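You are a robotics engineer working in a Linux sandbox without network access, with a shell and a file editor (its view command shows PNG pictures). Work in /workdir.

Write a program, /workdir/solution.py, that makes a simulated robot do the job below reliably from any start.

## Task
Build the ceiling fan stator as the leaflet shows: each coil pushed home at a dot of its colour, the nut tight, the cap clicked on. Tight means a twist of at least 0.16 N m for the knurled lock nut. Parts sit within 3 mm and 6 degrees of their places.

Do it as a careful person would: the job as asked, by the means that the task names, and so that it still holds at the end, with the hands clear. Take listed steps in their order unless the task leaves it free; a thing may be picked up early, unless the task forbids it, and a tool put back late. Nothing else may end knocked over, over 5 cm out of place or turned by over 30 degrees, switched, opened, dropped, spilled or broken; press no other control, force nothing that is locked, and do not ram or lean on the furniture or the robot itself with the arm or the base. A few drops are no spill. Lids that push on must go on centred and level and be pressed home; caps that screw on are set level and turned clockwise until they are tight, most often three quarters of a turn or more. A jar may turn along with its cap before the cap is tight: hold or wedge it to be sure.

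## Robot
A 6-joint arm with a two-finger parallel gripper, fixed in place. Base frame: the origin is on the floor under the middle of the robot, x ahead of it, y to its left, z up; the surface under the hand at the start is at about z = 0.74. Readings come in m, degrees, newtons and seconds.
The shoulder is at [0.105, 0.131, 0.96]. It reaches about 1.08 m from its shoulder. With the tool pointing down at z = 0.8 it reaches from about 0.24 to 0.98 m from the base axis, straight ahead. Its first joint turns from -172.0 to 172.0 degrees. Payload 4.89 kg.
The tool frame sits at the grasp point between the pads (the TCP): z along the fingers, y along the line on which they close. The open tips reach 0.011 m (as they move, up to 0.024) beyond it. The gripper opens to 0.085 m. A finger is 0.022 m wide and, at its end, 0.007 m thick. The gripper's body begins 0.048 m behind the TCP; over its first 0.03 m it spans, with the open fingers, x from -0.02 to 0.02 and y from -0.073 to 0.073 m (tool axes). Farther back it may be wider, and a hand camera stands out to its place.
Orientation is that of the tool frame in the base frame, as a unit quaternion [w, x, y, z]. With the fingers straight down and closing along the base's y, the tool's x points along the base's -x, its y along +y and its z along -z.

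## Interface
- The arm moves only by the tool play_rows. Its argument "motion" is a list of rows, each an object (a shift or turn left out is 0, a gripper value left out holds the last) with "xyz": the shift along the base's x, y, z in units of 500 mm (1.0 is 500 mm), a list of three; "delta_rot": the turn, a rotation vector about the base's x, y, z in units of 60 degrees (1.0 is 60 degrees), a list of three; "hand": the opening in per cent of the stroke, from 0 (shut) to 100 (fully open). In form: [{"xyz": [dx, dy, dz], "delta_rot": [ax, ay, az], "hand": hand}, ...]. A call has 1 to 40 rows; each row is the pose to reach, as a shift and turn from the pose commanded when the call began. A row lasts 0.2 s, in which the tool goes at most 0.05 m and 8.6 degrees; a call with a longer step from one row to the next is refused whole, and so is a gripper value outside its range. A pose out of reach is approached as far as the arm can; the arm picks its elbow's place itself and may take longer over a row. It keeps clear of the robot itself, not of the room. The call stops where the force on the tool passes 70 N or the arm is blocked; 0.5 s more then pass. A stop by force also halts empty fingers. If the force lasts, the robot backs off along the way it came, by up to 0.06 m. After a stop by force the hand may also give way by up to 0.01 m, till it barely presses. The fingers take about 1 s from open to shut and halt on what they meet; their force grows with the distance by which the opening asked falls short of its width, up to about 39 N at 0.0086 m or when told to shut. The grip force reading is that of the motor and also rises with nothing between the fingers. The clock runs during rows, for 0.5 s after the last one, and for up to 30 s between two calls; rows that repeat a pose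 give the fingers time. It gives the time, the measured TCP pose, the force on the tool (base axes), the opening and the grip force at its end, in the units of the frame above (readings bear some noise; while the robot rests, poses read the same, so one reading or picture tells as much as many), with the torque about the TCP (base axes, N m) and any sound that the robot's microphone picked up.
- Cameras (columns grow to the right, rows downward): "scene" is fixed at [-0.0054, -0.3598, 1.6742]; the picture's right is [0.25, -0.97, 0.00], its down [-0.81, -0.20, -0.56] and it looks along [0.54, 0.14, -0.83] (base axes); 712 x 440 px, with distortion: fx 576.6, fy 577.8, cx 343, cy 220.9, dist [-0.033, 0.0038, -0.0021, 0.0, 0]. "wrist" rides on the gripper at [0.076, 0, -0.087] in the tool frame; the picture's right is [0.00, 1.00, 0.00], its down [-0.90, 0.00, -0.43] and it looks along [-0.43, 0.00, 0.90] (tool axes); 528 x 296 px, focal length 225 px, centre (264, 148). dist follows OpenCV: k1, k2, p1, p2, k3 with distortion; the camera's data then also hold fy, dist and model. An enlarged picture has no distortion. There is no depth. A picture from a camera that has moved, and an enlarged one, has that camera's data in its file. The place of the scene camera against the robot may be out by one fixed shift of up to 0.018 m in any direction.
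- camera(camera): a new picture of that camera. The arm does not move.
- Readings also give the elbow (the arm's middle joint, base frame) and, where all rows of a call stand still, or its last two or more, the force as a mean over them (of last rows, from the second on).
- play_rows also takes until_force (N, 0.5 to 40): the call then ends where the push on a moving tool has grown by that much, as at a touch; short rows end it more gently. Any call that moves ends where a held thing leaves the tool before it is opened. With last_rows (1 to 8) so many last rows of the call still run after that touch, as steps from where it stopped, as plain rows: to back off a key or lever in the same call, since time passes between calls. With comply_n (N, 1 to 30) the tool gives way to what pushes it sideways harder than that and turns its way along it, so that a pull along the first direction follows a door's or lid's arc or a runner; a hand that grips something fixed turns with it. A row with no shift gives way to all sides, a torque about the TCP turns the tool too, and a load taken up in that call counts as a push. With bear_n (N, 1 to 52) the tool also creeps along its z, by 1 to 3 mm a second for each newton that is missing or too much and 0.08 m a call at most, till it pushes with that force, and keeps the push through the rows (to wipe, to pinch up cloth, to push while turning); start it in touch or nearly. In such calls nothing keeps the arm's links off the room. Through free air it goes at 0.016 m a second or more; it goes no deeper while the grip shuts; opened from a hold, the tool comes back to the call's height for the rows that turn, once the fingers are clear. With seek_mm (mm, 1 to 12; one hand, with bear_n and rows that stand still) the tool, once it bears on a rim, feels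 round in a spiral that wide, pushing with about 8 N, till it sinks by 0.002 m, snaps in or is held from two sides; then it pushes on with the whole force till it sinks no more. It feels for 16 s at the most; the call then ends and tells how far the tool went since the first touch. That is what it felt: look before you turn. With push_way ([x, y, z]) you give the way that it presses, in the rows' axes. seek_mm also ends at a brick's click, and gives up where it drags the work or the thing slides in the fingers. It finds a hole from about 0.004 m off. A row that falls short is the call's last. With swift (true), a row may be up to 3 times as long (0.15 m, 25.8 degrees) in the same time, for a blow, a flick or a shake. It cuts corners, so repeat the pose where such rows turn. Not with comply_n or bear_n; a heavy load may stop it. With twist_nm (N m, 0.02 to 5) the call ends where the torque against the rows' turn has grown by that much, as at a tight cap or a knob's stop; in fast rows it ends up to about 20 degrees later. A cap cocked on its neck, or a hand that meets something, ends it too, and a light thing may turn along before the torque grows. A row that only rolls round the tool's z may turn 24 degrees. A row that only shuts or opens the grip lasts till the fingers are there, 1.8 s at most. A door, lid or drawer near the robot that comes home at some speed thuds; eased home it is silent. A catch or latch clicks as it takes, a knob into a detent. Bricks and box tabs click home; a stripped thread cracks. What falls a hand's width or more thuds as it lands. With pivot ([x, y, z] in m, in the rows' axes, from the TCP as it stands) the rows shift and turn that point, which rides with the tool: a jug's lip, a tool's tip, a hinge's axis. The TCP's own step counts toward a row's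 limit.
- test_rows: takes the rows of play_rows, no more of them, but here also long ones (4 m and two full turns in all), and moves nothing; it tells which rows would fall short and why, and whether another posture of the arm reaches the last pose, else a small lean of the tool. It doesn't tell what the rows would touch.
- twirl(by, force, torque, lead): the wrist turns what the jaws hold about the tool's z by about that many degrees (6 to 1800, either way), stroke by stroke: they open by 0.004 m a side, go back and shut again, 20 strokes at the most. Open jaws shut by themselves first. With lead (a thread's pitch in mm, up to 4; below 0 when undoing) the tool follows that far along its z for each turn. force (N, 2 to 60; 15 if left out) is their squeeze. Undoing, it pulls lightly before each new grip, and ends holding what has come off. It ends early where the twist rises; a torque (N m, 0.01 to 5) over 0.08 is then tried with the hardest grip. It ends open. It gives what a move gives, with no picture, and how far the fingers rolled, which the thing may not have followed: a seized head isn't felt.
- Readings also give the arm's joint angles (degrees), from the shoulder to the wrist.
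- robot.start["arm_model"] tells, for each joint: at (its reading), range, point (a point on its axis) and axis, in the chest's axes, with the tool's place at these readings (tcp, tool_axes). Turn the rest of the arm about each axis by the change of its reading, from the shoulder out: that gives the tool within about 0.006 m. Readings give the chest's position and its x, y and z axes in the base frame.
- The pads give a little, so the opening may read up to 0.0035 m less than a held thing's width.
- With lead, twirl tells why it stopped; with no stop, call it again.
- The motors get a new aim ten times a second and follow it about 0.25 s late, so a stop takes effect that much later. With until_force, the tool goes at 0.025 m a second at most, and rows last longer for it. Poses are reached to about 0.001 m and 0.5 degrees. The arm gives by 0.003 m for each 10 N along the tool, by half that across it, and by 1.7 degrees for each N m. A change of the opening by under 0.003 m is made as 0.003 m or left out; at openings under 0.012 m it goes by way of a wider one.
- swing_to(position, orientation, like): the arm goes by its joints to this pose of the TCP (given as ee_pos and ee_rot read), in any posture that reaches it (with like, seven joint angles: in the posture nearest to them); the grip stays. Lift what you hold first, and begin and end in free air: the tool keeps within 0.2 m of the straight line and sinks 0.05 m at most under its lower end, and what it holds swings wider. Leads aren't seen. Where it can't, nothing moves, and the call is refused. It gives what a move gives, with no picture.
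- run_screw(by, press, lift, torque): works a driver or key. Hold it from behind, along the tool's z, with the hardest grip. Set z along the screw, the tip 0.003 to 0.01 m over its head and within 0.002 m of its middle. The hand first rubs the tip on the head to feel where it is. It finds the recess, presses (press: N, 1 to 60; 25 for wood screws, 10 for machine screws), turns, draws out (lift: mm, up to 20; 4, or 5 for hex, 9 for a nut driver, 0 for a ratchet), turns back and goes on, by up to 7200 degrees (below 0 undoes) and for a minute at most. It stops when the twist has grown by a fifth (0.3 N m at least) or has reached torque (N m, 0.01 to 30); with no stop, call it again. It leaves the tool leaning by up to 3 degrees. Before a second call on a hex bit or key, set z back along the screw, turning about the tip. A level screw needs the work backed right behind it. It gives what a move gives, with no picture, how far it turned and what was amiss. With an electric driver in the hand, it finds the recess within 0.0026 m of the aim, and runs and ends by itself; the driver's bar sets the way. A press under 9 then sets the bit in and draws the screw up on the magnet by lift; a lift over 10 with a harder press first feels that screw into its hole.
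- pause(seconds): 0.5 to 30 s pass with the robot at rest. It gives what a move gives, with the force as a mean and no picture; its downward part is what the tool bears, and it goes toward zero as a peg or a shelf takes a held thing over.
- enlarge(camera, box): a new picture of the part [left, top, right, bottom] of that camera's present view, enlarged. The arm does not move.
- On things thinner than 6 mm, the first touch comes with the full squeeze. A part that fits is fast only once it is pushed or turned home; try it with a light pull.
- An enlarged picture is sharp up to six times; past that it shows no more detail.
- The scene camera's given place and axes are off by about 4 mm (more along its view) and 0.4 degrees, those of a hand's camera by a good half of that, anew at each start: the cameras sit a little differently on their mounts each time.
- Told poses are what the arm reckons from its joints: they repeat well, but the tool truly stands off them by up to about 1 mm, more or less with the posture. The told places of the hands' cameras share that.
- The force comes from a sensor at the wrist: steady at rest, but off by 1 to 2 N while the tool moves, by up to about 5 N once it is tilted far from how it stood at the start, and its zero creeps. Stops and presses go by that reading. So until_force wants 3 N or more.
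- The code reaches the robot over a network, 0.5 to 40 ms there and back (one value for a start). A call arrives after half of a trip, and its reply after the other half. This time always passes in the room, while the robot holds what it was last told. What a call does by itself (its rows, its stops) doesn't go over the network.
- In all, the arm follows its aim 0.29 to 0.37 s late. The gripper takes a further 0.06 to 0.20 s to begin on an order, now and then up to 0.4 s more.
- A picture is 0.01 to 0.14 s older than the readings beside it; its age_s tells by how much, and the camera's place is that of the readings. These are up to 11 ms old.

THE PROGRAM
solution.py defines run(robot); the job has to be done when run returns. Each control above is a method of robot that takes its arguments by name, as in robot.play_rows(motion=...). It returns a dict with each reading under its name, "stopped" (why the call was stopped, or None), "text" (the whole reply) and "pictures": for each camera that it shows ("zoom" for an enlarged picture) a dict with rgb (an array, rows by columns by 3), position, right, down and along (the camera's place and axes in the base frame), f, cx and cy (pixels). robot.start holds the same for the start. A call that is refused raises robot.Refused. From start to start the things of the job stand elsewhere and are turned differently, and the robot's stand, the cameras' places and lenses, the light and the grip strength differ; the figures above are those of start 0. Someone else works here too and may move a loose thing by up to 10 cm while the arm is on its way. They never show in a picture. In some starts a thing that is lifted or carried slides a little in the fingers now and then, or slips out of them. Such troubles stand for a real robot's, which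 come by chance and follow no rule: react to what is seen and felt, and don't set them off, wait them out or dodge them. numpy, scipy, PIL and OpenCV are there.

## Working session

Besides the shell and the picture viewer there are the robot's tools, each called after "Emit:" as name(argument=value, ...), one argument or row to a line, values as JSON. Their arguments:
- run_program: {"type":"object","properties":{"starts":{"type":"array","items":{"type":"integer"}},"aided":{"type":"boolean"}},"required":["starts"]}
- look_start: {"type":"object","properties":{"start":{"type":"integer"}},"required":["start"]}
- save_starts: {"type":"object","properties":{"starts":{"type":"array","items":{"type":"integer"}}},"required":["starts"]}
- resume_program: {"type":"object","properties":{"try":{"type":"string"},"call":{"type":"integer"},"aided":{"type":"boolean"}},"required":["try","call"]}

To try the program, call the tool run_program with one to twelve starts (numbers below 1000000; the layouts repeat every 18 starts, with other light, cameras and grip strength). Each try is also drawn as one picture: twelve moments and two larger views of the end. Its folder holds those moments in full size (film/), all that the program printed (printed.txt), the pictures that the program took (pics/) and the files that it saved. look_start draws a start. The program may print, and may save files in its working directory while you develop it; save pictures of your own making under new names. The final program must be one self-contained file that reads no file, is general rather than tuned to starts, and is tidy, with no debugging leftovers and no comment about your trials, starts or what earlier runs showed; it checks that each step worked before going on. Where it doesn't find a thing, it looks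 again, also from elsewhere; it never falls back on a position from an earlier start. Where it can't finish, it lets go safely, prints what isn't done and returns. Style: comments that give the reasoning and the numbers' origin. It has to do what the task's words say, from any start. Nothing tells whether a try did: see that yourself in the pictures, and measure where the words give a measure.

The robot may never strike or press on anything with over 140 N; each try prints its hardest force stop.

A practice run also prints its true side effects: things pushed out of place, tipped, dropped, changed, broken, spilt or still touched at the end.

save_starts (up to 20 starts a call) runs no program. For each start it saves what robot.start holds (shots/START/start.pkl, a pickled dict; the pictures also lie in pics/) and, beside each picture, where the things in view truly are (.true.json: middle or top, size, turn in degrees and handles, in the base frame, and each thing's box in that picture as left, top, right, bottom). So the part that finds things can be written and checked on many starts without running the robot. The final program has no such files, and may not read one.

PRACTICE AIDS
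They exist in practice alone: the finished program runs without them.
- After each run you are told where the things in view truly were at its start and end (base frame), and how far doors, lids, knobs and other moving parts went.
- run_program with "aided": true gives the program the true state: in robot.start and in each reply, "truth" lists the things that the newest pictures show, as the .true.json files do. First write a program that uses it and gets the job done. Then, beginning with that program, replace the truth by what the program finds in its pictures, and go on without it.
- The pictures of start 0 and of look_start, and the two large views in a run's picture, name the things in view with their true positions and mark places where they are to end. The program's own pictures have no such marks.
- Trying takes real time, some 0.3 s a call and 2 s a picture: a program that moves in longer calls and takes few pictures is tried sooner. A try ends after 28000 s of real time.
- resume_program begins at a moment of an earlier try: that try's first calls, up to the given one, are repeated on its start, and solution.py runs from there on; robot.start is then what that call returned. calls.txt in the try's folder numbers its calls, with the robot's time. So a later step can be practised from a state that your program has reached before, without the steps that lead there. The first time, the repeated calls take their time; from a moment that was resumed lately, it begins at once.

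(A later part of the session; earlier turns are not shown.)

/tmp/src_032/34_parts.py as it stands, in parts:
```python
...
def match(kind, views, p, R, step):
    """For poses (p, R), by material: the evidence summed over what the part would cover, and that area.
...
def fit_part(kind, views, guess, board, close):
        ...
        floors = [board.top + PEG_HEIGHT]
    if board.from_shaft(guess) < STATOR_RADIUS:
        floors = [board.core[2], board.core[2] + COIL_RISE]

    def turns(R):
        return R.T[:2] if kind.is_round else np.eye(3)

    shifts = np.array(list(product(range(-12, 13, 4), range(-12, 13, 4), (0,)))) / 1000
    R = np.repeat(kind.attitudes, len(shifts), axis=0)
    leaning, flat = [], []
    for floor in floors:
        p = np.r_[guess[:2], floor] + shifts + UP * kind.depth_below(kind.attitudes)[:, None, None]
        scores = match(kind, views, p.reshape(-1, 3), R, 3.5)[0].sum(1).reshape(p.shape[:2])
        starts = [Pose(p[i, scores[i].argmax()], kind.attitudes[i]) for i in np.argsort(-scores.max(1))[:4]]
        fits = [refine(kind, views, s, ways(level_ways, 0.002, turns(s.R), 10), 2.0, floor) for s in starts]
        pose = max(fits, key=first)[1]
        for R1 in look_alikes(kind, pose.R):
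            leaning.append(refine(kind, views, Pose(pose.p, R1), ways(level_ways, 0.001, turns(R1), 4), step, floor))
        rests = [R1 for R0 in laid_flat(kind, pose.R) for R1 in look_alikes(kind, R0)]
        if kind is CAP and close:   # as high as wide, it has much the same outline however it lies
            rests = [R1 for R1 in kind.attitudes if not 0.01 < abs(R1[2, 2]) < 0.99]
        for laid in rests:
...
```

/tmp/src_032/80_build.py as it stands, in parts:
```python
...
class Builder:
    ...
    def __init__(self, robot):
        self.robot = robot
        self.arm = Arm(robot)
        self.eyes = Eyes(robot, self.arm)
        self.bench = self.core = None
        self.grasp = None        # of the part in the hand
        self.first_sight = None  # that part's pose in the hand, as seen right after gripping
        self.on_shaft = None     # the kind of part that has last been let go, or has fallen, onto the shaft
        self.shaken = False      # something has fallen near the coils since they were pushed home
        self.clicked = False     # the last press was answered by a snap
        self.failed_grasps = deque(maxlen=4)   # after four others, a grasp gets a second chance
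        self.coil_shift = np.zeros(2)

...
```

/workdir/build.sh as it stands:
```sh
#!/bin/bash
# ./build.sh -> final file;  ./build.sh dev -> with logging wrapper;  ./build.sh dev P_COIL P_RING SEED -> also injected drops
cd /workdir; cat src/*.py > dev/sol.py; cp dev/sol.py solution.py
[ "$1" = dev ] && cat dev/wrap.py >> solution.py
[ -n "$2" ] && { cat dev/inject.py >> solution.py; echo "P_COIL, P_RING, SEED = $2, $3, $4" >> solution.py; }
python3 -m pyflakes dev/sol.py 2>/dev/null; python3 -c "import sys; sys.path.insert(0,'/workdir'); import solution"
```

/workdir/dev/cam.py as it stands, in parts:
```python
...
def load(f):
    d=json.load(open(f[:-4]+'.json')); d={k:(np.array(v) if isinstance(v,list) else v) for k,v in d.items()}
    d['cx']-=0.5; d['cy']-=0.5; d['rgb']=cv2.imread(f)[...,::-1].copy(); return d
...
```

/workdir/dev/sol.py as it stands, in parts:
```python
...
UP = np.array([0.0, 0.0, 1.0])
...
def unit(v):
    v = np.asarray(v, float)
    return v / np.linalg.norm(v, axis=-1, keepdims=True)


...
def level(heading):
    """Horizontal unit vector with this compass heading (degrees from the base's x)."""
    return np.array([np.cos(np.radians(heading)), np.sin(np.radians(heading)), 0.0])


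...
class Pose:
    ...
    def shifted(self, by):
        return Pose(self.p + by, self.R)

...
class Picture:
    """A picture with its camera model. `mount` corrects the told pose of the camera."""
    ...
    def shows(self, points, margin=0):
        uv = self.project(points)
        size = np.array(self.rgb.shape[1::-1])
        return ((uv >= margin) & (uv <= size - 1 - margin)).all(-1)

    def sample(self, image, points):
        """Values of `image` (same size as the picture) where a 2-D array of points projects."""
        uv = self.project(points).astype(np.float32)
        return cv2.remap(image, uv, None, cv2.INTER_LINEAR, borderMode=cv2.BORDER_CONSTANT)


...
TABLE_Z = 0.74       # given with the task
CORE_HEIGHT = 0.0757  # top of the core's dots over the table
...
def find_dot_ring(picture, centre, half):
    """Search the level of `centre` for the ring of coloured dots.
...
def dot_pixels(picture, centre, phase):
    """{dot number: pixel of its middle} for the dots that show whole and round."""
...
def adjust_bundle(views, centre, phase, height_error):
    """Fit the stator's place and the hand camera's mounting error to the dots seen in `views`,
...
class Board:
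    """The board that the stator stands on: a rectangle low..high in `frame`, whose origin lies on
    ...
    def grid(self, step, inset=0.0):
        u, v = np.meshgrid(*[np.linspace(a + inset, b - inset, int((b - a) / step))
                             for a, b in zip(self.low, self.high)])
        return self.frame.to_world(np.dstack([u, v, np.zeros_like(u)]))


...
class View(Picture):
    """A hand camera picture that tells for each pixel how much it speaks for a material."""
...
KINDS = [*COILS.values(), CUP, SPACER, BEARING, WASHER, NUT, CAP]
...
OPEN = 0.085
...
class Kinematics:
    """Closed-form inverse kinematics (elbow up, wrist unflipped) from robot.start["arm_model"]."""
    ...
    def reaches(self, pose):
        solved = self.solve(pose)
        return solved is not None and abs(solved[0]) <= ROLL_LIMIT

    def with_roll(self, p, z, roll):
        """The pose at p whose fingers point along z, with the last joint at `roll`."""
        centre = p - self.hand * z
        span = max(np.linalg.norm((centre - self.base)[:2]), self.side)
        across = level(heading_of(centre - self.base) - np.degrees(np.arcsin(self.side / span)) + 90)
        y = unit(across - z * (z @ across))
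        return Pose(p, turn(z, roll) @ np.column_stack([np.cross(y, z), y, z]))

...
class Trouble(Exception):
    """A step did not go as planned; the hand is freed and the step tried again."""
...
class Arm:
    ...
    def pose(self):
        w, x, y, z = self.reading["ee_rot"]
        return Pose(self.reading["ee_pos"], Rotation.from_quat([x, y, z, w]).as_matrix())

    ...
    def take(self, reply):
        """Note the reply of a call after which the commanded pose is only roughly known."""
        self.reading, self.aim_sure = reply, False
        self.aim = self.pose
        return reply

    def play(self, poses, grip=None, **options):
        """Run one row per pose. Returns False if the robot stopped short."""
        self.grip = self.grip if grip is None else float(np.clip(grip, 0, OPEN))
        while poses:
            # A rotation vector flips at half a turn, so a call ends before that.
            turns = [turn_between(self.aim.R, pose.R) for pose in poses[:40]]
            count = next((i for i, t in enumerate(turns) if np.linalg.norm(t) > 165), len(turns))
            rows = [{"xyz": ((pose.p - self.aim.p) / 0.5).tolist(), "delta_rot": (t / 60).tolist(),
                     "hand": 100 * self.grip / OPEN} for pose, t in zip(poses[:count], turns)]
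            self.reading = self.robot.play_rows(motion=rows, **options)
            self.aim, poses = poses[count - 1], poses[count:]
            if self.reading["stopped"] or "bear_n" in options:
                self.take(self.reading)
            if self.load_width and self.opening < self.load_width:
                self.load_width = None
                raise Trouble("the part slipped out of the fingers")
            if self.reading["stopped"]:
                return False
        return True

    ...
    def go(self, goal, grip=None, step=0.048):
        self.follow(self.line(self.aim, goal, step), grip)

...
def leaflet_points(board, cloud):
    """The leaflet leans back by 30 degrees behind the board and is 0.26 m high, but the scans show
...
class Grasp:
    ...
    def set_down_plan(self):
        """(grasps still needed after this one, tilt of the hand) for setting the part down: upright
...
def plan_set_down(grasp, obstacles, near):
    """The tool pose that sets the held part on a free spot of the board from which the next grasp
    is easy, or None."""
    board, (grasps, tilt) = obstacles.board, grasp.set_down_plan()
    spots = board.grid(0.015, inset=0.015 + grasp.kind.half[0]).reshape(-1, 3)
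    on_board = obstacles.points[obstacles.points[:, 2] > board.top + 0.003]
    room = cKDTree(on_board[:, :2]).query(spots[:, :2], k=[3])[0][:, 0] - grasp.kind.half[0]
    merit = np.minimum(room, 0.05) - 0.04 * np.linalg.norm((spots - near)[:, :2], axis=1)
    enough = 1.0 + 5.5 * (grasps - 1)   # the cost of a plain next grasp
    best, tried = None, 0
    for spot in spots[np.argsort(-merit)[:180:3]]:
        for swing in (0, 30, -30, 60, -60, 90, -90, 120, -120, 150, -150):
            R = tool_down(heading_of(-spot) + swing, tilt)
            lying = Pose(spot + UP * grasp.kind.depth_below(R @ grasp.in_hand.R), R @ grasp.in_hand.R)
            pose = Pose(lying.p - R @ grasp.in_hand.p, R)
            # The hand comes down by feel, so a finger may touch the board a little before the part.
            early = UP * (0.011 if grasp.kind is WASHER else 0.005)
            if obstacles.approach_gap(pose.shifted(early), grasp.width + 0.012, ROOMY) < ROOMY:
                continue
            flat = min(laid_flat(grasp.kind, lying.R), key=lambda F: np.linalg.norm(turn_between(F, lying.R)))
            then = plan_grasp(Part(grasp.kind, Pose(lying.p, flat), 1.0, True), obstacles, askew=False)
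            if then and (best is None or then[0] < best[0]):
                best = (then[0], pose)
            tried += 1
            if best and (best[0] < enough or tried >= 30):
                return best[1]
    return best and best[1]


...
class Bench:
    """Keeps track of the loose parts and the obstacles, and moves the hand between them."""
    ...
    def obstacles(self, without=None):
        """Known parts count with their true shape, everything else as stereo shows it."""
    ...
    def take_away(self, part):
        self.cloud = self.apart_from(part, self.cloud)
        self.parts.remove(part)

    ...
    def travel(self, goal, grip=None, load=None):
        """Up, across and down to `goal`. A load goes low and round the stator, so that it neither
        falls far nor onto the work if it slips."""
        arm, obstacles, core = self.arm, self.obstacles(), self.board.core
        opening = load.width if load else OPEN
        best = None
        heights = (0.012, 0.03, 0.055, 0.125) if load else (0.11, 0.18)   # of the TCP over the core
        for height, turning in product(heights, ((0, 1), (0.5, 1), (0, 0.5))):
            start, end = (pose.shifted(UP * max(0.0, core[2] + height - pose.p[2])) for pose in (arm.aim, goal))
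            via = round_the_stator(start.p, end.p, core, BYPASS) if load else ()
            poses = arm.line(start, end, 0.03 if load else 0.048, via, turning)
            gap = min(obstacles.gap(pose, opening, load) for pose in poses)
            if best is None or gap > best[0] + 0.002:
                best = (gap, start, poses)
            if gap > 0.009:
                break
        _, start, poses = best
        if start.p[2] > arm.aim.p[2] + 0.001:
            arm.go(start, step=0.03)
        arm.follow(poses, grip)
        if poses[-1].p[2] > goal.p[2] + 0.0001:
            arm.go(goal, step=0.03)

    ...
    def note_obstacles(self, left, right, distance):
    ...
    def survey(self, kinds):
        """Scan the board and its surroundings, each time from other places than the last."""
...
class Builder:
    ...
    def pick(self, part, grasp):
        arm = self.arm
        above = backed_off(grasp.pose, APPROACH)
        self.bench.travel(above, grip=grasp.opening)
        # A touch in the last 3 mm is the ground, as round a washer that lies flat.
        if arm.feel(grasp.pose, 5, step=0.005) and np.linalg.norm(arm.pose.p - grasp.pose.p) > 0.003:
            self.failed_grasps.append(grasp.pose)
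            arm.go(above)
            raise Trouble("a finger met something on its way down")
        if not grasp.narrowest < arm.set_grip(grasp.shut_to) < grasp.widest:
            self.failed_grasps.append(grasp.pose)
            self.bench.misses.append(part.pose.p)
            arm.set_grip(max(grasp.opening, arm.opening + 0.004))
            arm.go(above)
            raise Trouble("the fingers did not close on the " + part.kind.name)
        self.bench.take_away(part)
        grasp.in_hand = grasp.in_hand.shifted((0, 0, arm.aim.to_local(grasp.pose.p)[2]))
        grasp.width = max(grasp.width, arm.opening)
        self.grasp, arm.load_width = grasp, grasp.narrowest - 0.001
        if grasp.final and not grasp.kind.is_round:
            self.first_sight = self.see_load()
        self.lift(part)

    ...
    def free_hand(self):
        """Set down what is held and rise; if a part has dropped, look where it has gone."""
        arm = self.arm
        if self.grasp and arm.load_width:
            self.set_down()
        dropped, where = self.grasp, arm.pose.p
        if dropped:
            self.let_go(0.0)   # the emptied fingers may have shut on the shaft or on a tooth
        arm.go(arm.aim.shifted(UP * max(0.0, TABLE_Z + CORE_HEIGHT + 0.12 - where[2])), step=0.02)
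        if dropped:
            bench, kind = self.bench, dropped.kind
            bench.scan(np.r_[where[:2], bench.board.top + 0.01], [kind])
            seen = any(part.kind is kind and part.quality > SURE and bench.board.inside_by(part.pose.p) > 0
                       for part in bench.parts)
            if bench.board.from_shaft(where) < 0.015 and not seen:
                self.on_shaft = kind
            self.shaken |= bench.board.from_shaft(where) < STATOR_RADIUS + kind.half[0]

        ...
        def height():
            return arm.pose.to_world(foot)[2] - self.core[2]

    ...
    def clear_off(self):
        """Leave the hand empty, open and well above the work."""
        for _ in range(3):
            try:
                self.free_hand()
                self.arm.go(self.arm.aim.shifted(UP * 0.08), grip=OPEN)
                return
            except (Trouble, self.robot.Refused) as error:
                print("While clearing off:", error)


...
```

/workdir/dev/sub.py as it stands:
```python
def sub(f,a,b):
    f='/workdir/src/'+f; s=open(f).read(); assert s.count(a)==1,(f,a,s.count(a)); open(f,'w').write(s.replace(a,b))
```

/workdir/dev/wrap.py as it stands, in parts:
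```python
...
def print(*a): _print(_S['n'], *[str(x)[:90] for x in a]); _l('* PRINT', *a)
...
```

```bash
cd /workdir; export OMP_NUM_THREADS=1; cat > /tmp/r116.py <<'E'
import sys, faulthandler, resource, time; faulthandler.enable(); sys.path.insert(0,'/workdir/dev')
from sol import *
import json
D='/workdir/runs/032_start116/pics/'
def L(n):
    d=json.load(open(D+n+'.json')); d={k:(np.array(v) if isinstance(v,list) else v) for k,v in d.items()}; d['rgb']=cv2.imread(D+n+'.png')[...,::-1].copy(); return d
s,c,ph=find_dot_ring(Picture(L('000_scene')),np.array([.55,0,TABLE_Z+CORE_HEIGHT]),.6); print(s,c,ph)
V=[]
for n in ('002','005','007','009'):
    p=Picture(L(n+'_zoom')); s,c,p2=find_dot_ring(p,c,.11); ph=p2+180*round((ph-p2)/180); V.append((p,dot_pixels(p,c,ph)))
c,ph,m,rms=adjust_bundle(V,c,ph,.00005); print(c,ph,m,rms)
b=Board(c,ph); p=Picture(L('020_wrist'),m); g=b.grid(.005); wood=np.median(p.sample(p.rgb,g)[p.shows(g)],axis=0)
B=Bench(None,None,b,ph)
pairs=iter([('022','024'),('027','029'),('032','034')])
def look(target,distance,headings,stations):
    global wood
    B.obstacles() if 0 else leaflet_points(b,B.cloud)
    vs=[]
    for n in next(pairs):
        v=View(L(n+'_zoom'),m,b,wood,B.parts); wood=v.wood; vs.append(v); print(n,v.rgb.shape,v.f,v.pose.p)
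    B.note_obstacles(*sorted(vs,key=lambda v:v.pose.p@vs[0].pose.R[:,0]),distance)
    print('cloud',len(B.cloud),resource.getrusage(0).ru_maxrss/1000,time.process_time())
    return vs
B.look=look
try: B.survey(KINDS)
except StopIteration: pass
print(len(B.parts),resource.getrusage(0).ru_maxrss/1000,time.process_time())
E
python3 /tmp/r116.py; ls -la --time-style=full-iso runs/032_start116 runs/032_start115 runs/032_start117 | head -40
```

```text
0.985846757888794 [ 0.596  -0.246   0.8157] 45.0
[ 0.5940951  -0.2406074   0.81574803] 45.02714598576251 [-0.00132899  0.00058364 -0.00060284  0.00143055 -0.0020669   0.00249731] 0.24281927984923599
022 (296, 528, 3) [416.9 416.9] [ 0.22269034 -0.33192227  1.1041912 ]
024 (296, 528, 3) [416.9 416.9] [ 0.24818991 -0.27712191  1.10379162]
cloud 788 147.748 1.590944143
027 (296, 528, 3) [416.9 416.9] [ 0.36489204 -0.47241856  1.103598  ]
029 (296, 528, 3) [416.9 416.9] [ 0.3897927  -0.41811834  1.10389863]
cloud 1472 211.584 7.787688715
032 (296, 528, 3) [416.9 416.9] [ 0.56259236 -0.2737188   1.10389774]
034 (296, 528, 3) [416.9 416.9] [ 0.5874917  -0.2198184   1.10349815]
cloud 5378 215.536 14.655855278
14 424.088 33.081075731
runs/032_start115:
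total 65828
drwxr-xr-x   4 agent agent     4096 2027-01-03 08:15:49.674407253 +0000 .
drwxr-xr-x 140 agent agent     4096 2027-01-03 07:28:52.622533764 +0000 ..
-rw-r--r--   1 agent agent    17333 1970-01-01 00:00:00.000000000 +0000 calls.txt
drwxr-xr-x   2 agent agent     4096 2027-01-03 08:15:49.510407260 +0000 film
-rw-r--r--   1 agent agent  1823877 1970-01-01 00:00:00.000000000 +0000 film.png
-rw-r--r--   1 agent agent    76464 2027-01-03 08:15:18.798434356 +0000 log.txt
drwxr-xr-x   2 agent agent    12288 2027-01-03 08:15:18.772917175 +0000 pics
-rw-r--r--   1 agent agent      187 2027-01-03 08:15:16.419846304 +0000 printed.txt
-rw-r--r--   1 agent agent 65348526 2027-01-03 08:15:19.010408630 +0000 rec.pkl
-rw-r--r--   1 agent agent    99738 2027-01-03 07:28:23.376901720 +0000 solution.py

runs/032_start116:
total 1568
drwxr-xr-x   4 agent agent    4096 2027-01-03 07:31:13.698527428 +0000 .
drwxr-xr-x 140 agent agent    4096 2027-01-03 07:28:52.622533764 +0000 ..
-rw-r--r--   1 agent agent     522 1970-01-01 00:00:00.000000000 +0000 calls.txt
drwxr-xr-x   2 agent agent    4096 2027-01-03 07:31:13.162527452 +0000 film
-rw-r--r--   1 agent agent 1479216 1970-01-01 00:00:00.000000000 +0000 film.png
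drwxr-xr-x   2 agent agent    4096 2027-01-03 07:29:40.795571936 +0000 pics
-rw-r--r--   1 agent agent       0 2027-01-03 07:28:24.898535009 +0000 printed.txt
-rw-r--r--   1 agent agent   99738 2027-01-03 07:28:24.520021188 +0000 solution.py

runs/032_start117:
total 54212
drwxr-xr-x   4 agent agent     4096 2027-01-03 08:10:50.882420671 +0000 .
drwxr-xr-x 140 agent agent     4096 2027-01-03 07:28:52.622533764 +0000 ..
-rw-r--r--   1 agent agent    15251 1970-01-01 00:00:00.000000000 +0000 calls.txt
drwxr-xr-x   2 agent agent     4096 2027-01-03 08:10:50.798420675 +0000 film
-rw-r--r--   1 agent agent  1785950 1970-01-01 00:00:00.000000000 +0000 film.png
-rw-r--r--   1 agent agent    65918 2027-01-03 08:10:20.598315621 +0000 log.txt
drwxr-xr-x   2 agent agent    12288 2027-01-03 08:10:20.578175821 +0000 pics
-rw-r--r--   1 agent agent       79 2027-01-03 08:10:18.000907323 +0000 printed.txt
-rw-r--r--   1 agent agent 53498452 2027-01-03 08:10:20.646422029 +0000 rec.pkl
-rw-r--r--   1 agent agent    99738 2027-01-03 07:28:38.626677322 +0000 solution.py
```

```bash
cd /workdir; export OMP_NUM_THREADS=1; python3 - <<'E'
import sys; sys.path.insert(0,'dev')
from sub import sub
sub('34_parts.py','''    R = np.repeat(kind.attitudes, len(shifts), axis=0)
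''','')
sub('34_parts.py','''        scores = match(kind, views, p.reshape(-1, 3), R, 3.5)[0].sum(1).reshape(p.shape[:2])
''','''        # One shift at a time: all 21 000 poses of a coil at once would take 250 MB.
        scores = np.column_stack([match(kind, views, at, kind.attitudes, 3.5)[0].sum(1) for at in p.swapaxes(0, 1)])
''')
sub('80_build.py',"# that part's pose in the hand, as seen right after gripping","# how low that part showed between the fingers right after gripping")
E
./build.sh; python3 /tmp/r116.py | tail -3; grep -n -E '^\* ' runs/032_start123/log.txt | grep -n -B3 -A3 'finger met' | cut -c1-230
```

```text
034 (296, 528, 3) [416.9 416.9] [ 0.5874917  -0.2198184   1.10349815]
cloud 5378 190.828 13.965775973
14 225.436 31.285622799
88-467:* set_down [0.946, -0.162, 0.785] 0.0s
89-481:* examine blue coil [0.95, -0.162, 0.767] tilt 0 yaw 170 q 1.00 rest 1 -> blue coil [0.95, -0.161, 0.767] tilt 0 yaw 171 q 0.65 rest 1 [] 2.9s
90-482:* pick blue coil final True tilt -0 w 22.0 open 34.0 gap 11.9 skew 0 lean 0 then -0 roll -9
91:488:* PRINT Trying again: a finger met something on its way down
92-496:* examine blue coil [0.95, -0.161, 0.767] tilt 0 yaw 171 q 0.65 rest 1 -> blue coil [0.95, -0.161, 0.767] tilt 0 yaw 171 q 0.65 rest 1 [] 3.1s
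93-497:* pick blue coil final False tilt -0 w 22.0 open 34.0 gap 11.9 skew 0 lean 0 then 0 roll 80
94:502:* PRINT Trying again: a finger met something on its way down
95-510:* examine blue coil [0.95, -0.161, 0.767] tilt 0 yaw 171 q 0.65 rest 1 -> blue coil [0.95, -0.161, 0.767] tilt 0 yaw -9 q 0.65 rest 1 [] 2.9s
96-511:* pick blue coil final False tilt 20 w 22.0 open 34.0 gap 8.4 skew 0 lean 0 then 20 roll -10
97:517:* PRINT Trying again: a finger met something on its way down
98-525:* examine blue coil [0.95, -0.161, 0.767] tilt 0 yaw -9 q 0.65 rest 1 -> blue coil [0.95, -0.161, 0.767] tilt 0 yaw -9 q 0.65 rest 1 [] 3.0s
99-526:* pick blue coil final False tilt 20 w 22.0 open 34.0 gap 8.4 skew 0 lean 0 then 20 roll 86
100-531:* lift from 53.0
```

```bash
cd /workdir; export OMP_NUM_THREADS=1; sed -n 440,560p runs/032_start123/log.txt | cut -c1-220 | grep -v enlarge; cat dev/ex.py
```

```text
* lift from 32.7
#335 642.0 play_ 5  [0.9923, -0.1765, 0.8197] [-0.3, 0.5, -0.6] 0.03 0.022 36.2 
* lifted [0.0, 0.0, 35.0]
* set_down [0.943, -0.162, 0.784] 2.1s
#336 645.5 play_ 3  [0.9919, -0.1766, 0.8287] [-0.3, 0.0, -0.7] 0.04 0.022 36.0 
#337 647.8 play_ 8  [0.9431, -0.1617, 0.8286] [0.3, -0.9, 0.2] 0.07 0.022 36.1 
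#338 649.0 play_ 3  [0.9432, -0.1617, 0.8038] [-0.6, -1.1, 0.7] 0.09 0.022 35.7 
#339 652.2 play_ 12 {'until_force': 3.5} [0.9435, -0.1621, 0.7845] [-0.5, -0.9, 1.7] 0.05 0.022 35.9 ['stopped in row 12: the force on the tool changed by as much as was asked; the commanded pose now lies on the r']
#340 653.3 play_ 1  [0.9435, -0.1621, 0.7845] [-0.3, -0.8, 1.3] 0.05 0.0338 0.1 
#341 654.8 play_ 4  [0.9313, -0.1606, 0.8173] [-0.1, -0.6, -0.1] 0.05 0.0338 0.0 
#342 656.0 play_ 3  [0.9321, -0.1592, 0.8172] [-0.2, -1.3, 0.0] 0.07 0.0338 0.1 
#343 658.0 play_ 6  [0.9318, -0.1591, 0.9263] [-0.5, -0.8, 0.3] 0.05 0.0338 0.0 
#344 659.5 play_ 4  [0.9375, -0.1376, 0.9338] [0.2, -0.9, 0.3] 0.03 0.0847 0.1 
#346 661.1 play_ 4  [0.9376, -0.1873, 0.9338] [-0.1, -0.3, 0.3] 0.01 0.0847 0.1 
#348 663.0 play_ 5  [0.9374, -0.3028, 0.9342] [-0.1, -0.6, 0.2] 0.02 0.0847 0.1 
* examine blue coil [0.95, -0.163, 0.767] tilt 0 yaw 170 q 1.00 rest 1 -> blue coil [0.95, -0.163, 0.767] tilt 0 yaw 171 q 0.66 rest 1 [] 3.0s
* pick blue coil final False tilt 10 w 22.0 open 34.0 gap 10.1 skew 0 lean -0 then 10 roll -10
#350 667.2 play_ 5  [0.9409, -0.1606, 0.9267] [-0.4, -1.1, -0.1] 0.04 0.035 0.2 
#351 669.1 play_ 6  [0.9412, -0.1611, 0.8194] [0.1, -0.9, 0.5] 0.03 0.035 0.0 
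#352 671.2 play_ 7 {'until_force': 5} [0.9472, -0.1616, 0.7847] [-0.3, -0.8, 0.6] 0.03 0.035 0.0 
#353 672.4 play_ 1  [0.9472, -0.1615, 0.7848] [-0.2, -0.7, 0.9] 0.04 0.022 36.1 
* lift from 53.7
#354 674.2 play_ 5  [0.9471, -0.1615, 0.8199] [0.0, -0.9, -1.0] 0.02 0.022 35.7 
* lifted [0.0, 0.0, 35.0]
* set_down [0.946, -0.162, 0.785] 0.0s
#355 675.6 play_ 3  [0.9471, -0.1616, 0.8285] [-0.5, -0.8, -1.0] 0.01 0.022 36.2 
#356 676.8 play_ 3  [0.9471, -0.1615, 0.8283] [-0.1, -0.7, -0.8] 0.01 0.022 35.9 
#357 678.1 play_ 3  [0.9463, -0.1615, 0.8049] [-0.1, -0.5, -0.2] 0.01 0.022 35.9 
#358 681.4 play_ 12 {'until_force': 3.5} [0.9467, -0.1613, 0.7848] [0.0, -0.5, 1.2] 0.02 0.022 35.4 ['stopped in row 12: the force on the tool changed by as much as was asked; the commanded pose now lies on the r']
#359 682.6 play_ 1  [0.9467, -0.1613, 0.7848] [-0.2, -0.7, 0.8] 0.02 0.0338 0.0 
#360 684.1 play_ 4  [0.9404, -0.1604, 0.8192] [-0.2, -0.6, -0.2] 0.02 0.0338 0.1 
#361 686.0 play_ 6  [0.9405, -0.1608, 0.927] [-0.4, -0.7, -0.7] 0.03 0.0338 0.1 
#362 687.5 play_ 4  [0.9383, -0.1376, 0.9333] [-0.3, -1.0, 0.1] 0.03 0.0851 0.0 
#364 689.1 play_ 4  [0.9384, -0.1875, 0.9336] [-0.2, -0.4, 0.3] 0.02 0.0851 0.0 
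#366 691.8 play_ 5  [0.9383, -0.3014, 0.9334] [-0.3, -0.7, 0.0] 0.02 0.0851 0.1 
* examine blue coil [0.95, -0.162, 0.767] tilt 0 yaw 170 q 1.00 rest 1 -> blue coil [0.95, -0.161, 0.767] tilt 0 yaw 171 q 0.65 rest 1 [] 2.9s
* pick blue coil final True tilt -0 w 22.0 open 34.0 gap 11.9 skew 0 lean 0 then -0 roll -9
#368 696.2 play_ 5  [0.9483, -0.1722, 0.927] [-0.2, -0.7, -0.2] -0.01 0.0334 0.1 ['out of reach, approached as far as the arm can: row 3 (row 3: joint 3 at its end (1 is at the shoulder); short']
#369 699.0 play_ 6  [0.9475, -0.173, 0.8206] [0.2, 0.0, 0.1] 0.01 0.0334 0.1 
#370 700.6 play_ 7 {'until_force': 5} [0.9476, -0.1732, 0.8047] [0.2, -0.9, 0.6] 0.01 0.0334 0.1 ['stopped in row 5: the force on the tool changed by as much as was asked; the commanded pose now lies on the ro']
#371 701.9 play_ 3  [0.9492, -0.1614, 0.8199] [0.1, -0.7, -0.6] -0.01 0.0334 0.0 
#372 703.1 play_ 3  [0.9502, -0.1613, 0.8198] [-0.1, -0.3, -0.6] 0.0 0.0334 0.0 
* PRINT Trying again: a finger met something on its way down
#373 705.0 play_ 8  [0.949, -0.1608, 0.9166] [-0.1, -0.6, -0.5] -0.01 0.0334 0.1 ['out of reach, approached as far as the arm can: row 6 (row 6: joint 3 at its end (1 is at the shoulder); short']
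#374 706.7 play_ 4  [0.9374, -0.1351, 0.9135] [0.2, -0.8, 0.2] 0.02 0.0851 0.1 
#376 708.3 play_ 4  [0.9374, -0.1858, 0.9143] [-0.1, -0.5, 0.1] 0.02 0.0851 0.1 
#378 710.1 play_ 5  [0.9367, -0.301, 0.9139] [0.0, -0.3, 0.6] 0.0 0.0851 0.1 
* examine blue coil [0.95, -0.161, 0.767] tilt 0 yaw 171 q 0.65 rest 1 -> blue coil [0.95, -0.161, 0.767] tilt 0 yaw 171 q 0.65 rest 1 [] 3.1s
* pick blue coil final False tilt -0 w 22.0 open 34.0 gap 11.9 skew 0 lean 0 then 0 roll 80
#380 717.0 play_ 15  [0.9485, -0.1607, 0.9071] [0.2, -0.6, 0.0] -0.01 0.0338 0.1 
#381 718.9 play_ 6  [0.949, -0.1612, 0.8001] [-0.1, -0.4, 0.1] 0.01 0.0338 0.1 
#382 720.8 play_ 7 {'until_force': 5} [0.9493, -0.1613, 0.7764] [1.0, -0.6, 1.4] 0.0 0.0338 0.6 ['stopped in row 7: the force on the tool changed by as much as was asked; the commanded pose now lies on the ro']
#383 722.1 play_ 3  [0.9501, -0.161, 0.8204] [0.3, -0.2, -0.7] 0.0 0.0338 0.2 
* PRINT Trying again: a finger met something on its way down
#384 724.0 play_ 8  [0.9488, -0.1602, 0.9159] [0.1, -0.8, -0.2] -0.01 0.0338 0.1 ['out of reach, approached as far as the arm can: row 6 (row 6: joint 3 at its end (1 is at the shoulder); short']
#385 728.1 play_ 15  [0.9371, -0.1358, 0.9139] [-0.1, -1.1, 0.0] 0.03 0.0851 0.0 
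#387 729.7 play_ 4  [0.9369, -0.1861, 0.9142] [0.0, -0.5, 0.1] 0.01 0.0851 0.0 
#389 731.5 play_ 5  [0.9363, -0.3014, 0.9141] [0.0, -0.5, 0.0] 0.01 0.0851 0.0 
* examine blue coil [0.95, -0.161, 0.767] tilt 0 yaw 171 q 0.65 rest 1 -> blue coil [0.95, -0.161, 0.767] tilt 0 yaw -9 q 0.65 rest 1 [] 2.9s
* pick blue coil final False tilt 20 w 22.0 open 34.0 gap 8.4 skew 0 lean 0 then 20 roll -10
#391 735.6 play_ 5  [0.9304, -0.1578, 0.9071] [0.0, -0.9, -0.2] 0.04 0.0346 0.1 
#392 737.4 play_ 6  [0.9306, -0.158, 0.7973] [-0.1, -0.7, 1.0] 0.05 0.0346 0.1 
#393 739.3 play_ 7 {'until_force': 5} [0.9372, -0.1591, 0.7786] [0.1, -0.8, 0.9] 0.05 0.0346 0.0 ['stopped in row 7: the force on the tool changed by as much as was asked; the commanded pose now lies on the ro']
#394 740.6 play_ 3  [0.9322, -0.1587, 0.8169] [-0.2, -0.8, 0.4] 0.05 0.0346 0.0 
#395 741.8 play_ 3  [0.9323, -0.1588, 0.817] [-0.2, -1.0, 0.1] 0.06 0.0346 0.0 
* PRINT Trying again: a finger met something on its way down
#396 744.1 play_ 8  [0.9318, -0.1583, 0.9355] [0.0, -0.9, 0.1] 0.04 0.0346 0.1 
#397 745.7 play_ 4  [0.9383, -0.1362, 0.9329] [-0.2, -1.0, 0.3] 0.01 0.0851 0.0 
#399 747.3 play_ 4  [0.9386, -0.186, 0.9337] [0.1, -0.3, 0.0] 0.01 0.0851 0.0 
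#401 749.2 play_ 5  [0.9379, -0.3013, 0.933] [0.3, -0.5, 0.0] 0.01 0.0851 0.0 
* examine blue coil [0.95, -0.161, 0.767] tilt 0 yaw -9 q 0.65 rest 1 -> blue coil [0.95, -0.161, 0.767] tilt 0 yaw -9 q 0.65 rest 1 [] 3.0s
* pick blue coil final False tilt 20 w 22.0 open 34.0 gap 8.4 skew 0 lean 0 then 20 roll 86
#403 756.0 play_ 15  [0.9508, -0.143, 0.9257] [-0.1, 0.4, -0.3] 0.04 0.0338 0.0 
#404 757.9 play_ 6  [0.9528, -0.1431, 0.8166] [-0.1, 0.9, 0.3] 0.06 0.0338 0.1 
#405 760.0 play_ 7 {'until_force': 5} [0.951, -0.1557, 0.7831] [0.2, 1.0, 0.4] 0.03 0.0338 0.1 
#406 761.2 play_ 1  [0.9511, -0.155, 0.7846] [-0.1, 0.9, 0.5] 0.05 0.022 35.6 
* lift from 53.0
#407 763.0 play_ 5  [0.9511, -0.1552, 0.8189] [0.0, 0.7, -1.0] 0.03 0.022 36.5 
* lifted [0.0, 0.0, 35.0]
* set_down [0.943, -0.162, 0.784] 0.1s
#408 764.5 play_ 3  [0.9508, -0.155, 0.8284] [0.1, 1.0, -0.8] 0.03 0.022 36.0 
#409 768.0 play_ 14  [0.9435, -0.1615, 0.8283] [0.6, -0.4, 0.0] 0.02 0.022 36.1 
#410 769.2 play_ 3  [0.9434, -0.1612, 0.8037] [0.1, -0.9, 0.7] 0.07 0.022 35.7 
#411 772.3 play_ 12 {'until_force': 3.5} [0.9437, -0.1614, 0.7847] [0.1, -0.9, 1.4] 0.06 0.022 35.4 ['stopped in row 12: the force on the tool changed by as much as was asked; the commanded pose now lies on the r']
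#412 773.6 play_ 1  [0.9437, -0.1614, 0.7847] [0.1, -0.9, 1.2] 0.06 0.0338 0.0 
#413 775.1 play_ 4  [0.9318, -0.1599, 0.8175] [-0.2, -0.8, 0.0] 0.04 0.0338 0.0 
#414 776.3 play_ 3  [0.9317, -0.159, 0.8176] [0.0, -1.1, 0.2] 0.07 0.0338 0.1 
#415 778.3 play_ 6  [0.9315, -0.1588, 0.926] [0.0, -0.6, 0.6] 0.04 0.0338 0.1 
#416 779.8 play_ 4  [0.9383, -0.1371, 0.9338] [0.1, -0.7, 0.2] 0.02 0.0851 0.0 
#418 781.5 play_ 4  [0.9378, -0.1875, 0.9343] [0.1, -0.1, 0.1] 0.02 0.0851 0.0 
#420 783.3 play_ 5  [0.9372, -0.3025, 0.934] [-0.2, -0.5, 0.1] 0.01 0.0851 0.0 
* examine blue coil [0.95, -0.162, 0.768] tilt 0 yaw 80 q 1.00 rest 1 -> blue coil [0.951, -0.162, 0.767] tilt 0 yaw 79 q 0.61 rest 1 [] 3.2s
* pick blue coil final False tilt -20 w 22.0 open 35.6 gap 8.6 skew 4 lean 0 then -20 roll 80
#422 791.5 play_ 16  [0.946, -0.1793, 0.9269] [-0.2, -1.4, 0.3] -0.04 0.0357 0.0 
#423 793.4 play_ 6  [0.9461, -0.179, 0.8172] [0.3, -1.6, 0.1] 0.02 0.0357 0.2 
#424 795.5 play_ 7 {'until_force': 5} [0.9495, -0.1681, 0.784] [0.0, -2.0, 0.6] 0.01 0.0357 0.1 
#425 796.9 play_ 1  [0.9494, -0.1681, 0.7842] [0.0, -1.9, 1.0] 0.01 0.022 36.0 
* lift from 52.9
#426 798.6 play_ 5  [0.9494, -0.1678, 0.819] [0.2, -1.8, -0.5] 0.0 0.022 35.8 
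* lifted [0.0, 0.0, 35.0]
* set_down [0.947, -0.157, 0.784] 0.1s
#427 800.2 play_ 3  [0.9491, -0.1679, 0.8287] [0.0, -1.5, -0.9] -0.01 0.022 35.7 
#428 805.0 play_ 21  [0.9478, -0.1593, 0.8286] [0.0, -0.1, 0.0] 0.01 0.022 35.6 
# replay of examine records:  exams(run) -> list of dict(n, kind, guess, res, pics, truth, cloud)
import sys; sys.path.insert(0,'/workdir/dev')
from rec import *
NAME={'joint cup':'joint cup','shaft spacer':'spacer','shaft bearing':'bearing','fibre washer':'washer','knurled lock nut':'nut'}
def tparts(T):
    out=[]
    for t in T:
        n=NAME.get(t['name'],t['name'])
        if n in KN: out.append(Part(KN[n],Pose(t['centre'],turn(UP,t['yaw'])),1,True))
    return out
def exams(run):
    R,board,mount,wood=load(run); out=[]
    for i,r in enumerate(R):
        if r[0]=='examine':
            pics=[x for x in R[:i] if x[0]=='pic']
            # a failed examine may be followed by a scan pair
            k=max(j for j in range(len(pics)) if pics[j][2]['f']>600 and j>=2 and abs(pics[j-1][2]['f']-450)<25)
            out.append(dict(n=r[1],kind=KN[r[2]],guess=r[3],res=r[4],pics=pics[k-2:k+1],cloud=r[5],board=board,mount=mount,wood=wood,run=run))
    return out
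def views_of(e):
    T={tuple(t['centre']):t for p in e['pics'] for t in p[3]}.values()
    e['truth']=list(T); P=[p for p in tparts(T) if e['board'].from_shaft(p.pose.p)>.09]
    return [View(p[2],e['mount'],e['board'],e['wood'],P) for p in e['pics']]
def crop(view,im,p,half=.035,size=200):
    c=view.project(p); r=half*view.f[0]/view.pose.to_local(p)[2]
    M=np.array([[size/2/r,0,size/2-c[0]*size/2/r],[0,size/2/r,size/2-c[1]*size/2/r]])
    return cv2.warpAffine(im,M,(size,size),flags=cv2.INTER_LINEAR)
def ev(view,m): return np.dstack([((view.evidence(m)+1)*127).astype(np.uint8)]*3)
```

```bash
cd /workdir; grep -c 'out of reach' runs/*/log.txt | grep -v ':0'; grep -h 'out of reach' runs/*/log.txt | cut -c1-200 | head -40; echo; grep -h -o "\['[a-z][^0-9:']*" runs/0{21,24,26,32}*/log.txt | sort | uniq -c; grep '^\* ' runs/032_start123/log.txt | sed -n 78,125p | cut -c1-200
```

```text
runs/021_start65/log.txt:1
runs/021_start70/log.txt:1
runs/024_start69/log.txt:1
runs/025_start66/log.txt:4
runs/026_start101/log.txt:1
runs/032_start123/log.txt:4
#869 1420.8 play_ 4  [0.8848, -0.1065, 0.9752] [0.3, 0.1, -0.3] -0.07 0.0851 0.1 ['out of reach, approached as far as the arm can: row 2 (row 2: joint 3 at its end (1 is at the shoulder); short']
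#649 1091.1 play_ 7  [0.5681, -0.4476, 0.9166] [-2.3, 0.1, -0.3] -0.24 0.0353 0.0 ['out of reach, approached as far as the arm can: row 5 (row 5: joint 3 at its end (1 is at the shoulder); short']
#117 202.1 play_ 5  [0.9315, -0.2361, 0.9261] [0.5, 0.2, 0.4] 0.0 0.034 0.2 ['out of reach, approached as far as the arm can: row 3 (row 3: joint 3 at its end (1 is at the shoulder); short']
#161 264.9 play_ 40  [0.2518, -0.0319, 0.8024] [-1.1, 1.2, 0.5] 0.01 0.0346 0.0 ["out of reach, approached as far as the arm can: row 11 (row 11: the arm would meet the robot's body; short by "]
#162 265.8 play_ 30  [0.252, -0.0307, 0.8025] [-1.5, 1.2, 0.4] 0.0 0.0346 0.1 ["out of reach, approached as far as the arm can: row 1 (row 1: the arm would meet the robot's body; short by 0."]
#163 267.1 play_ 14 {'until_force': 4} [0.2518, -0.0308, 0.7957] [-1.5, 1.4, 0.6] 0.02 0.0346 0.1 ["out of reach, approached as far as the arm can: row 4 (row 4: the arm would meet the robot's body; s
#164 268.3 play_ 4  [0.2518, -0.0308, 0.7957] [-1.6, 1.4, 0.6] 0.01 0.0346 0.2 ["out of reach, approached as far as the arm can: row 3 (row 3: the arm would meet the robot's body; short by 0."]
#166 276.9 play_ 8  [0.9802, -0.189, 0.9289] [0.3, 0.1, 0.3] 0.0 0.0341 0.1 ['out of reach, approached as far as the arm can: row 6 (row 6: joint 3 at its end (1 is at the shoulder); short']
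#368 696.2 play_ 5  [0.9483, -0.1722, 0.927] [-0.2, -0.7, -0.2] -0.01 0.0334 0.1 ['out of reach, approached as far as the arm can: row 3 (row 3: joint 3 at its end (1 is at the shoulder); short']
#373 705.0 play_ 8  [0.949, -0.1608, 0.9166] [-0.1, -0.6, -0.5] -0.01 0.0334 0.1 ['out of reach, approached as far as the arm can: row 6 (row 6: joint 3 at its end (1 is at the shoulder); short']
#384 724.0 play_ 8  [0.9488, -0.1602, 0.9159] [0.1, -0.8, -0.2] -0.01 0.0338 0.1 ['out of reach, approached as far as the arm can: row 6 (row 6: joint 3 at its end (1 is at the shoulder); short']
#460 860.9 play_ 15  [0.9471, -0.167, 0.9256] [0.1, -0.9, 0.1] -0.03 0.0346 0.0 ['out of reach, approached as far as the arm can: row 13 (row 13: joint 3 at its end (1 is at the shoulder); sho']

    105 ['fingers rolled
     46 ['heard
      8 ['out of reach, approached as far as the arm can
   2307 ['stopped in row 
    189 ['stops so far
     18 ['the tool went since the first touch
      5 ['the wrist leant on something, up to 
* MOUNTED 9 [0.0, 0.0]
* examine blue coil [0.995, -0.182, 0.767] tilt 0 yaw 123 q 0.59 rest 1 -> blue coil [0.996, -0.182, 0.767] tilt 0 yaw 122 q 0.57 rest 1 [] 2.8s
* pick blue coil final False tilt 20 w 22.0 open 34.0 gap 7.5 skew 0 lean -0 then 20 roll 41
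* lift from 32.7
* lifted [0.0, 0.0, 35.0]
* set_down [0.943, -0.162, 0.784] 2.1s
* examine blue coil [0.95, -0.163, 0.767] tilt 0 yaw 170 q 1.00 rest 1 -> blue coil [0.95, -0.163, 0.767] tilt 0 yaw 171 q 0.66 rest 1 [] 3.0s
* pick blue coil final False tilt 10 w 22.0 open 34.0 gap 10.1 skew 0 lean -0 then 10 roll -10
* lift from 53.7
* lifted [0.0, 0.0, 35.0]
* set_down [0.946, -0.162, 0.785] 0.0s
* examine blue coil [0.95, -0.162, 0.767] tilt 0 yaw 170 q 1.00 rest 1 -> blue coil [0.95, -0.161, 0.767] tilt 0 yaw 171 q 0.65 rest 1 [] 2.9s
* pick blue coil final True tilt -0 w 22.0 open 34.0 gap 11.9 skew 0 lean 0 then -0 roll -9
* PRINT Trying again: a finger met something on its way down
* examine blue coil [0.95, -0.161, 0.767] tilt 0 yaw 171 q 0.65 rest 1 -> blue coil [0.95, -0.161, 0.767] tilt 0 yaw 171 q 0.65 rest 1 [] 3.1s
* pick blue coil final False tilt -0 w 22.0 open 34.0 gap 11.9 skew 0 lean 0 then 0 roll 80
* PRINT Trying again: a finger met something on its way down
* examine blue coil [0.95, -0.161, 0.767] tilt 0 yaw 171 q 0.65 rest 1 -> blue coil [0.95, -0.161, 0.767] tilt 0 yaw -9 q 0.65 rest 1 [] 2.9s
* pick blue coil final False tilt 20 w 22.0 open 34.0 gap 8.4 skew 0 lean 0 then 20 roll -10
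* PRINT Trying again: a finger met something on its way down
* examine blue coil [0.95, -0.161, 0.767] tilt 0 yaw -9 q 0.65 rest 1 -> blue coil [0.95, -0.161, 0.767] tilt 0 yaw -9 q 0.65 rest 1 [] 3.0s
* pick blue coil final False tilt 20 w 22.0 open 34.0 gap 8.4 skew 0 lean 0 then 20 roll 86
* lift from 53.0
* lifted [0.0, 0.0, 35.0]
* set_down [0.943, -0.162, 0.784] 0.1s
* examine blue coil [0.95, -0.162, 0.768] tilt 0 yaw 80 q 1.00 rest 1 -> blue coil [0.951, -0.162, 0.767] tilt 0 yaw 79 q 0.61 rest 1 [] 3.2s
* pick blue coil final False tilt -20 w 22.0 open 35.6 gap 8.6 skew 4 lean 0 then -20 roll 80
* lift from 52.9
* lifted [0.0, 0.0, 35.0]
* set_down [0.947, -0.157, 0.784] 0.1s
* examine blue coil [0.95, -0.163, 0.767] tilt 0 yaw -70 q 1.00 rest 1 -> blue coil [0.95, -0.162, 0.767] tilt 0 yaw 111 q 0.59 rest 1 [] 2.6s
* pick blue coil final False tilt 10 w 22.0 open 34.0 gap 10.1 skew 0 lean 0 then 10 roll -41
* lift from 53.7
* lifted [0.0, 0.0, 35.0]
* set_down [0.946, -0.162, 0.785] 0.1s
* examine blue coil [0.95, -0.162, 0.767] tilt 0 yaw 80 q 1.00 rest 1 -> blue coil [0.949, -0.162, 0.767] tilt 0 yaw 79 q 0.61 rest 1 [] 2.7s
* pick blue coil final True tilt -0 w 22.0 open 34.0 gap 11.9 skew 0 lean 0 then 0 roll 82
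* load blue coil 6.0 []
* lift from 53.9
* lifted [0.0, 0.0, 35.0]
* load blue coil 6.2 []
* load blue coil 5.4 []
* MOUNTED 4 [0.0, 0.7]
* examine blue coil [0.932, -0.069, 0.767] tilt 0 yaw 102 q 0.63 rest 1 -> blue coil [0.932, -0.069, 0.767] tilt 0 yaw 102 q 0.63 rest 1 [] 4.0s
* pick blue coil final True tilt -0 w 22.0 open 34.0 gap 3.7 skew 0 lean 0 then -0 roll 65
* load blue coil -0.0 []
* lift from 0.8
* lifted [-20.7, -20.6, 7.0]
```

```bash
cd /workdir; export OMP_NUM_THREADS=1; python3 - <<'E'
import sys; sys.path.insert(0,'dev')
from sub import sub
sub('40_arm.py','''    def with_roll(self, p, z, roll):''','''    def lifted(self, pose, height):
        """The pose raised to at least this height. Higher up the arm reaches less far, so it may
        have to come nearer to the robot as well."""
        high, inward = pose.shifted(UP * max(0.0, height - pose.p[2])), unit((self.base - pose.p) * (1, 1, 0))
        nearer = (high.shifted(inward * by) for by in np.arange(0, high.p[2] - pose.p[2], 0.005))
        return next(filter(self.solve, nearer), high)

    def with_roll(self, p, z, roll):''')
sub('40_arm.py','''            if self.reading["stopped"] or "bear_n" in options:
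                self.take(self.reading)
''','''            fell_short = "out of reach" in self.reading["text"]   # this ends a call, but counts as no stop
            if self.reading["stopped"] or fell_short or "bear_n" in options:
                self.take(self.reading)
''')
sub('40_arm.py','''                raise Trouble("the part slipped out of the fingers")
''','''                raise Trouble("the part slipped out of the fingers")
            if fell_short:
                raise Trouble("a pose was out of reach")
''')
sub('70_bench.py','''            start, end = (pose.shifted(UP * max(0.0, core[2] + height - pose.p[2])) for pose in (arm.aim, goal))
''','''            start, end = (arm.kinematics.lifted(pose, core[2] + height) for pose in (arm.aim, goal))
''')
sub('80_build.py','''        arm.go(arm.aim.shifted(UP * max(0.0, TABLE_Z + CORE_HEIGHT + 0.12 - where[2])), step=0.02)
''','''        arm.go(arm.kinematics.lifted(arm.aim, TABLE_Z + CORE_HEIGHT + 0.12), step=0.02)
''')
sub('80_build.py','''                self.arm.go(self.arm.aim.shifted(UP * 0.08), grip=OPEN)
''','''                self.arm.go(self.arm.kinematics.lifted(self.arm.aim, TABLE_Z + CORE_HEIGHT + 0.2), grip=OPEN)
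''')
sub('80_build.py','''        self.bench.travel(above, grip=grasp.opening)
''','''        self.failed_grasps.append(grasp.pose)   # till the fingers hold the part
        self.bench.travel(above, grip=grasp.opening)
''')
sub('80_build.py','''            self.failed_grasps.append(grasp.pose)
            arm.go(above)
''','''            arm.go(above)
''')
sub('80_build.py','''            self.failed_grasps.append(grasp.pose)
            self.bench.misses''','''            self.bench.misses''')
sub('80_build.py','''        self.bench.take_away(part)
''','''        self.failed_grasps.pop()
        self.bench.take_away(part)
''')
sub('60_plan.py','''    on_board = obstacles.points''','''    # Only where the upright hand could also stand 0.19 m higher; that leaves the next grasp some reach to spare.
    spots = spots[[kinematics.reaches(kinematics.with_roll(spot + UP * 0.19, -UP, 0.0)) for spot in spots]]
    on_board = obstacles.points''')
sub('60_plan.py','''    board, (grasps, tilt) = obstacles.board, grasp.set_down_plan()
''','''    board, kinematics, (grasps, tilt) = obstacles.board, obstacles.kinematics, grasp.set_down_plan()
''')
E
./build.sh; cat > /tmp/k.py <<'E'
import sys,pickle,time; sys.path.insert(0,'/workdir/dev')
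from sol import *
for s in (15,11,0):
    st=pickle.load(open(f'/workdir/shots/{s}/start.pkl','rb')); K=Kinematics(st); print(s,K.base)
    for z in (.785,.87,.926,.942,1.0):
        print(z,max(r for r in np.arange(.5,1.1,.002) if K.reaches(K.with_roll(level(-10)*r+UP*z,-UP,0))).round(3),end='; ')
    print(K.lifted(K.with_roll(np.array([.95,-.161,.82]),-UP,0),.926).p)
t=time.time(); [K.reaches(K.with_roll(np.array([.7,-.161,.82]),-UP,0)) for _ in range(780)]; print(time.time()-t)
E
python3 /tmp/k.py; grep -h 'leant' runs/0{21,24,26,32}*/log.txt | cut -c1-220;  grep -l 'leant' runs/*/log.txt
```

```text
15 [5.990e-02 1.000e-04 9.599e-01]
0.785 0.974; 0.87 0.962; 0.926 0.95; 0.942 0.946; 1.0 0.926; [ 0.93523981 -0.15832854  0.926     ]
11 [0.06 0.   0.96]
0.785 0.974; 0.87 0.962; 0.926 0.95; 0.942 0.946; 1.0 0.926; [ 0.93523957 -0.15832985  0.926     ]
0 [5.980e-02 1.000e-04 9.599e-01]
0.785 0.974; 0.87 0.962; 0.926 0.95; 0.942 0.946; 1.0 0.926; [ 0.93523975 -0.15832883  0.926     ]
0.12935447692871094
#389 621.6 play_ 12 {'until_force': 3.5} [0.8427, -0.1141, 0.7812] [1.6, 0.5, 1.5] 0.2 0.0219 34.6 ['the wrist leant on something, up to 12 N', 'stopped in row 12: the force on the tool changed by as much as was asked; t
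#391 624.0 play_ 4  [0.8397, -0.1431, 0.8003] [1.2, 1.1, 0.6] 0.17 0.0339 0.0 ['the wrist leant on something, up to 4 N']
#865 1389.7 play_ 4  [0.4735, -0.4708, 0.8032] [-4.3, -1.5, -2.2] -0.51 0.0212 38.3 ['the wrist leant on something, up to 27 N', 'stops so far: 1', 'stopped in row 4: the arm was blocked; the commanded pose is now the me
#644 1082.2 play_ 4  [0.5578, -0.4218, 0.7938] [-2.3, 0.0, -0.4] -0.23 0.0212 44.7 ['the wrist leant on something, up to 6 N']
#645 1085.2 play_ 12 {'until_force': 3.5} [0.5577, -0.4218, 0.7757] [-1.8, -0.5, 1.9] -0.19 0.0212 45.2 ['the wrist leant on something, up to 10 N', 'stopped in row 12: the force on the tool changed by as much as was ask
runs/018_start52/log.txt
runs/021_start55/log.txt
runs/021_start68/log.txt
runs/021_start70/log.txt
```

```bash
cd /workdir; ./build.sh dev; awk 'length>120' dev/sol.py
```

```text
(no output)
```

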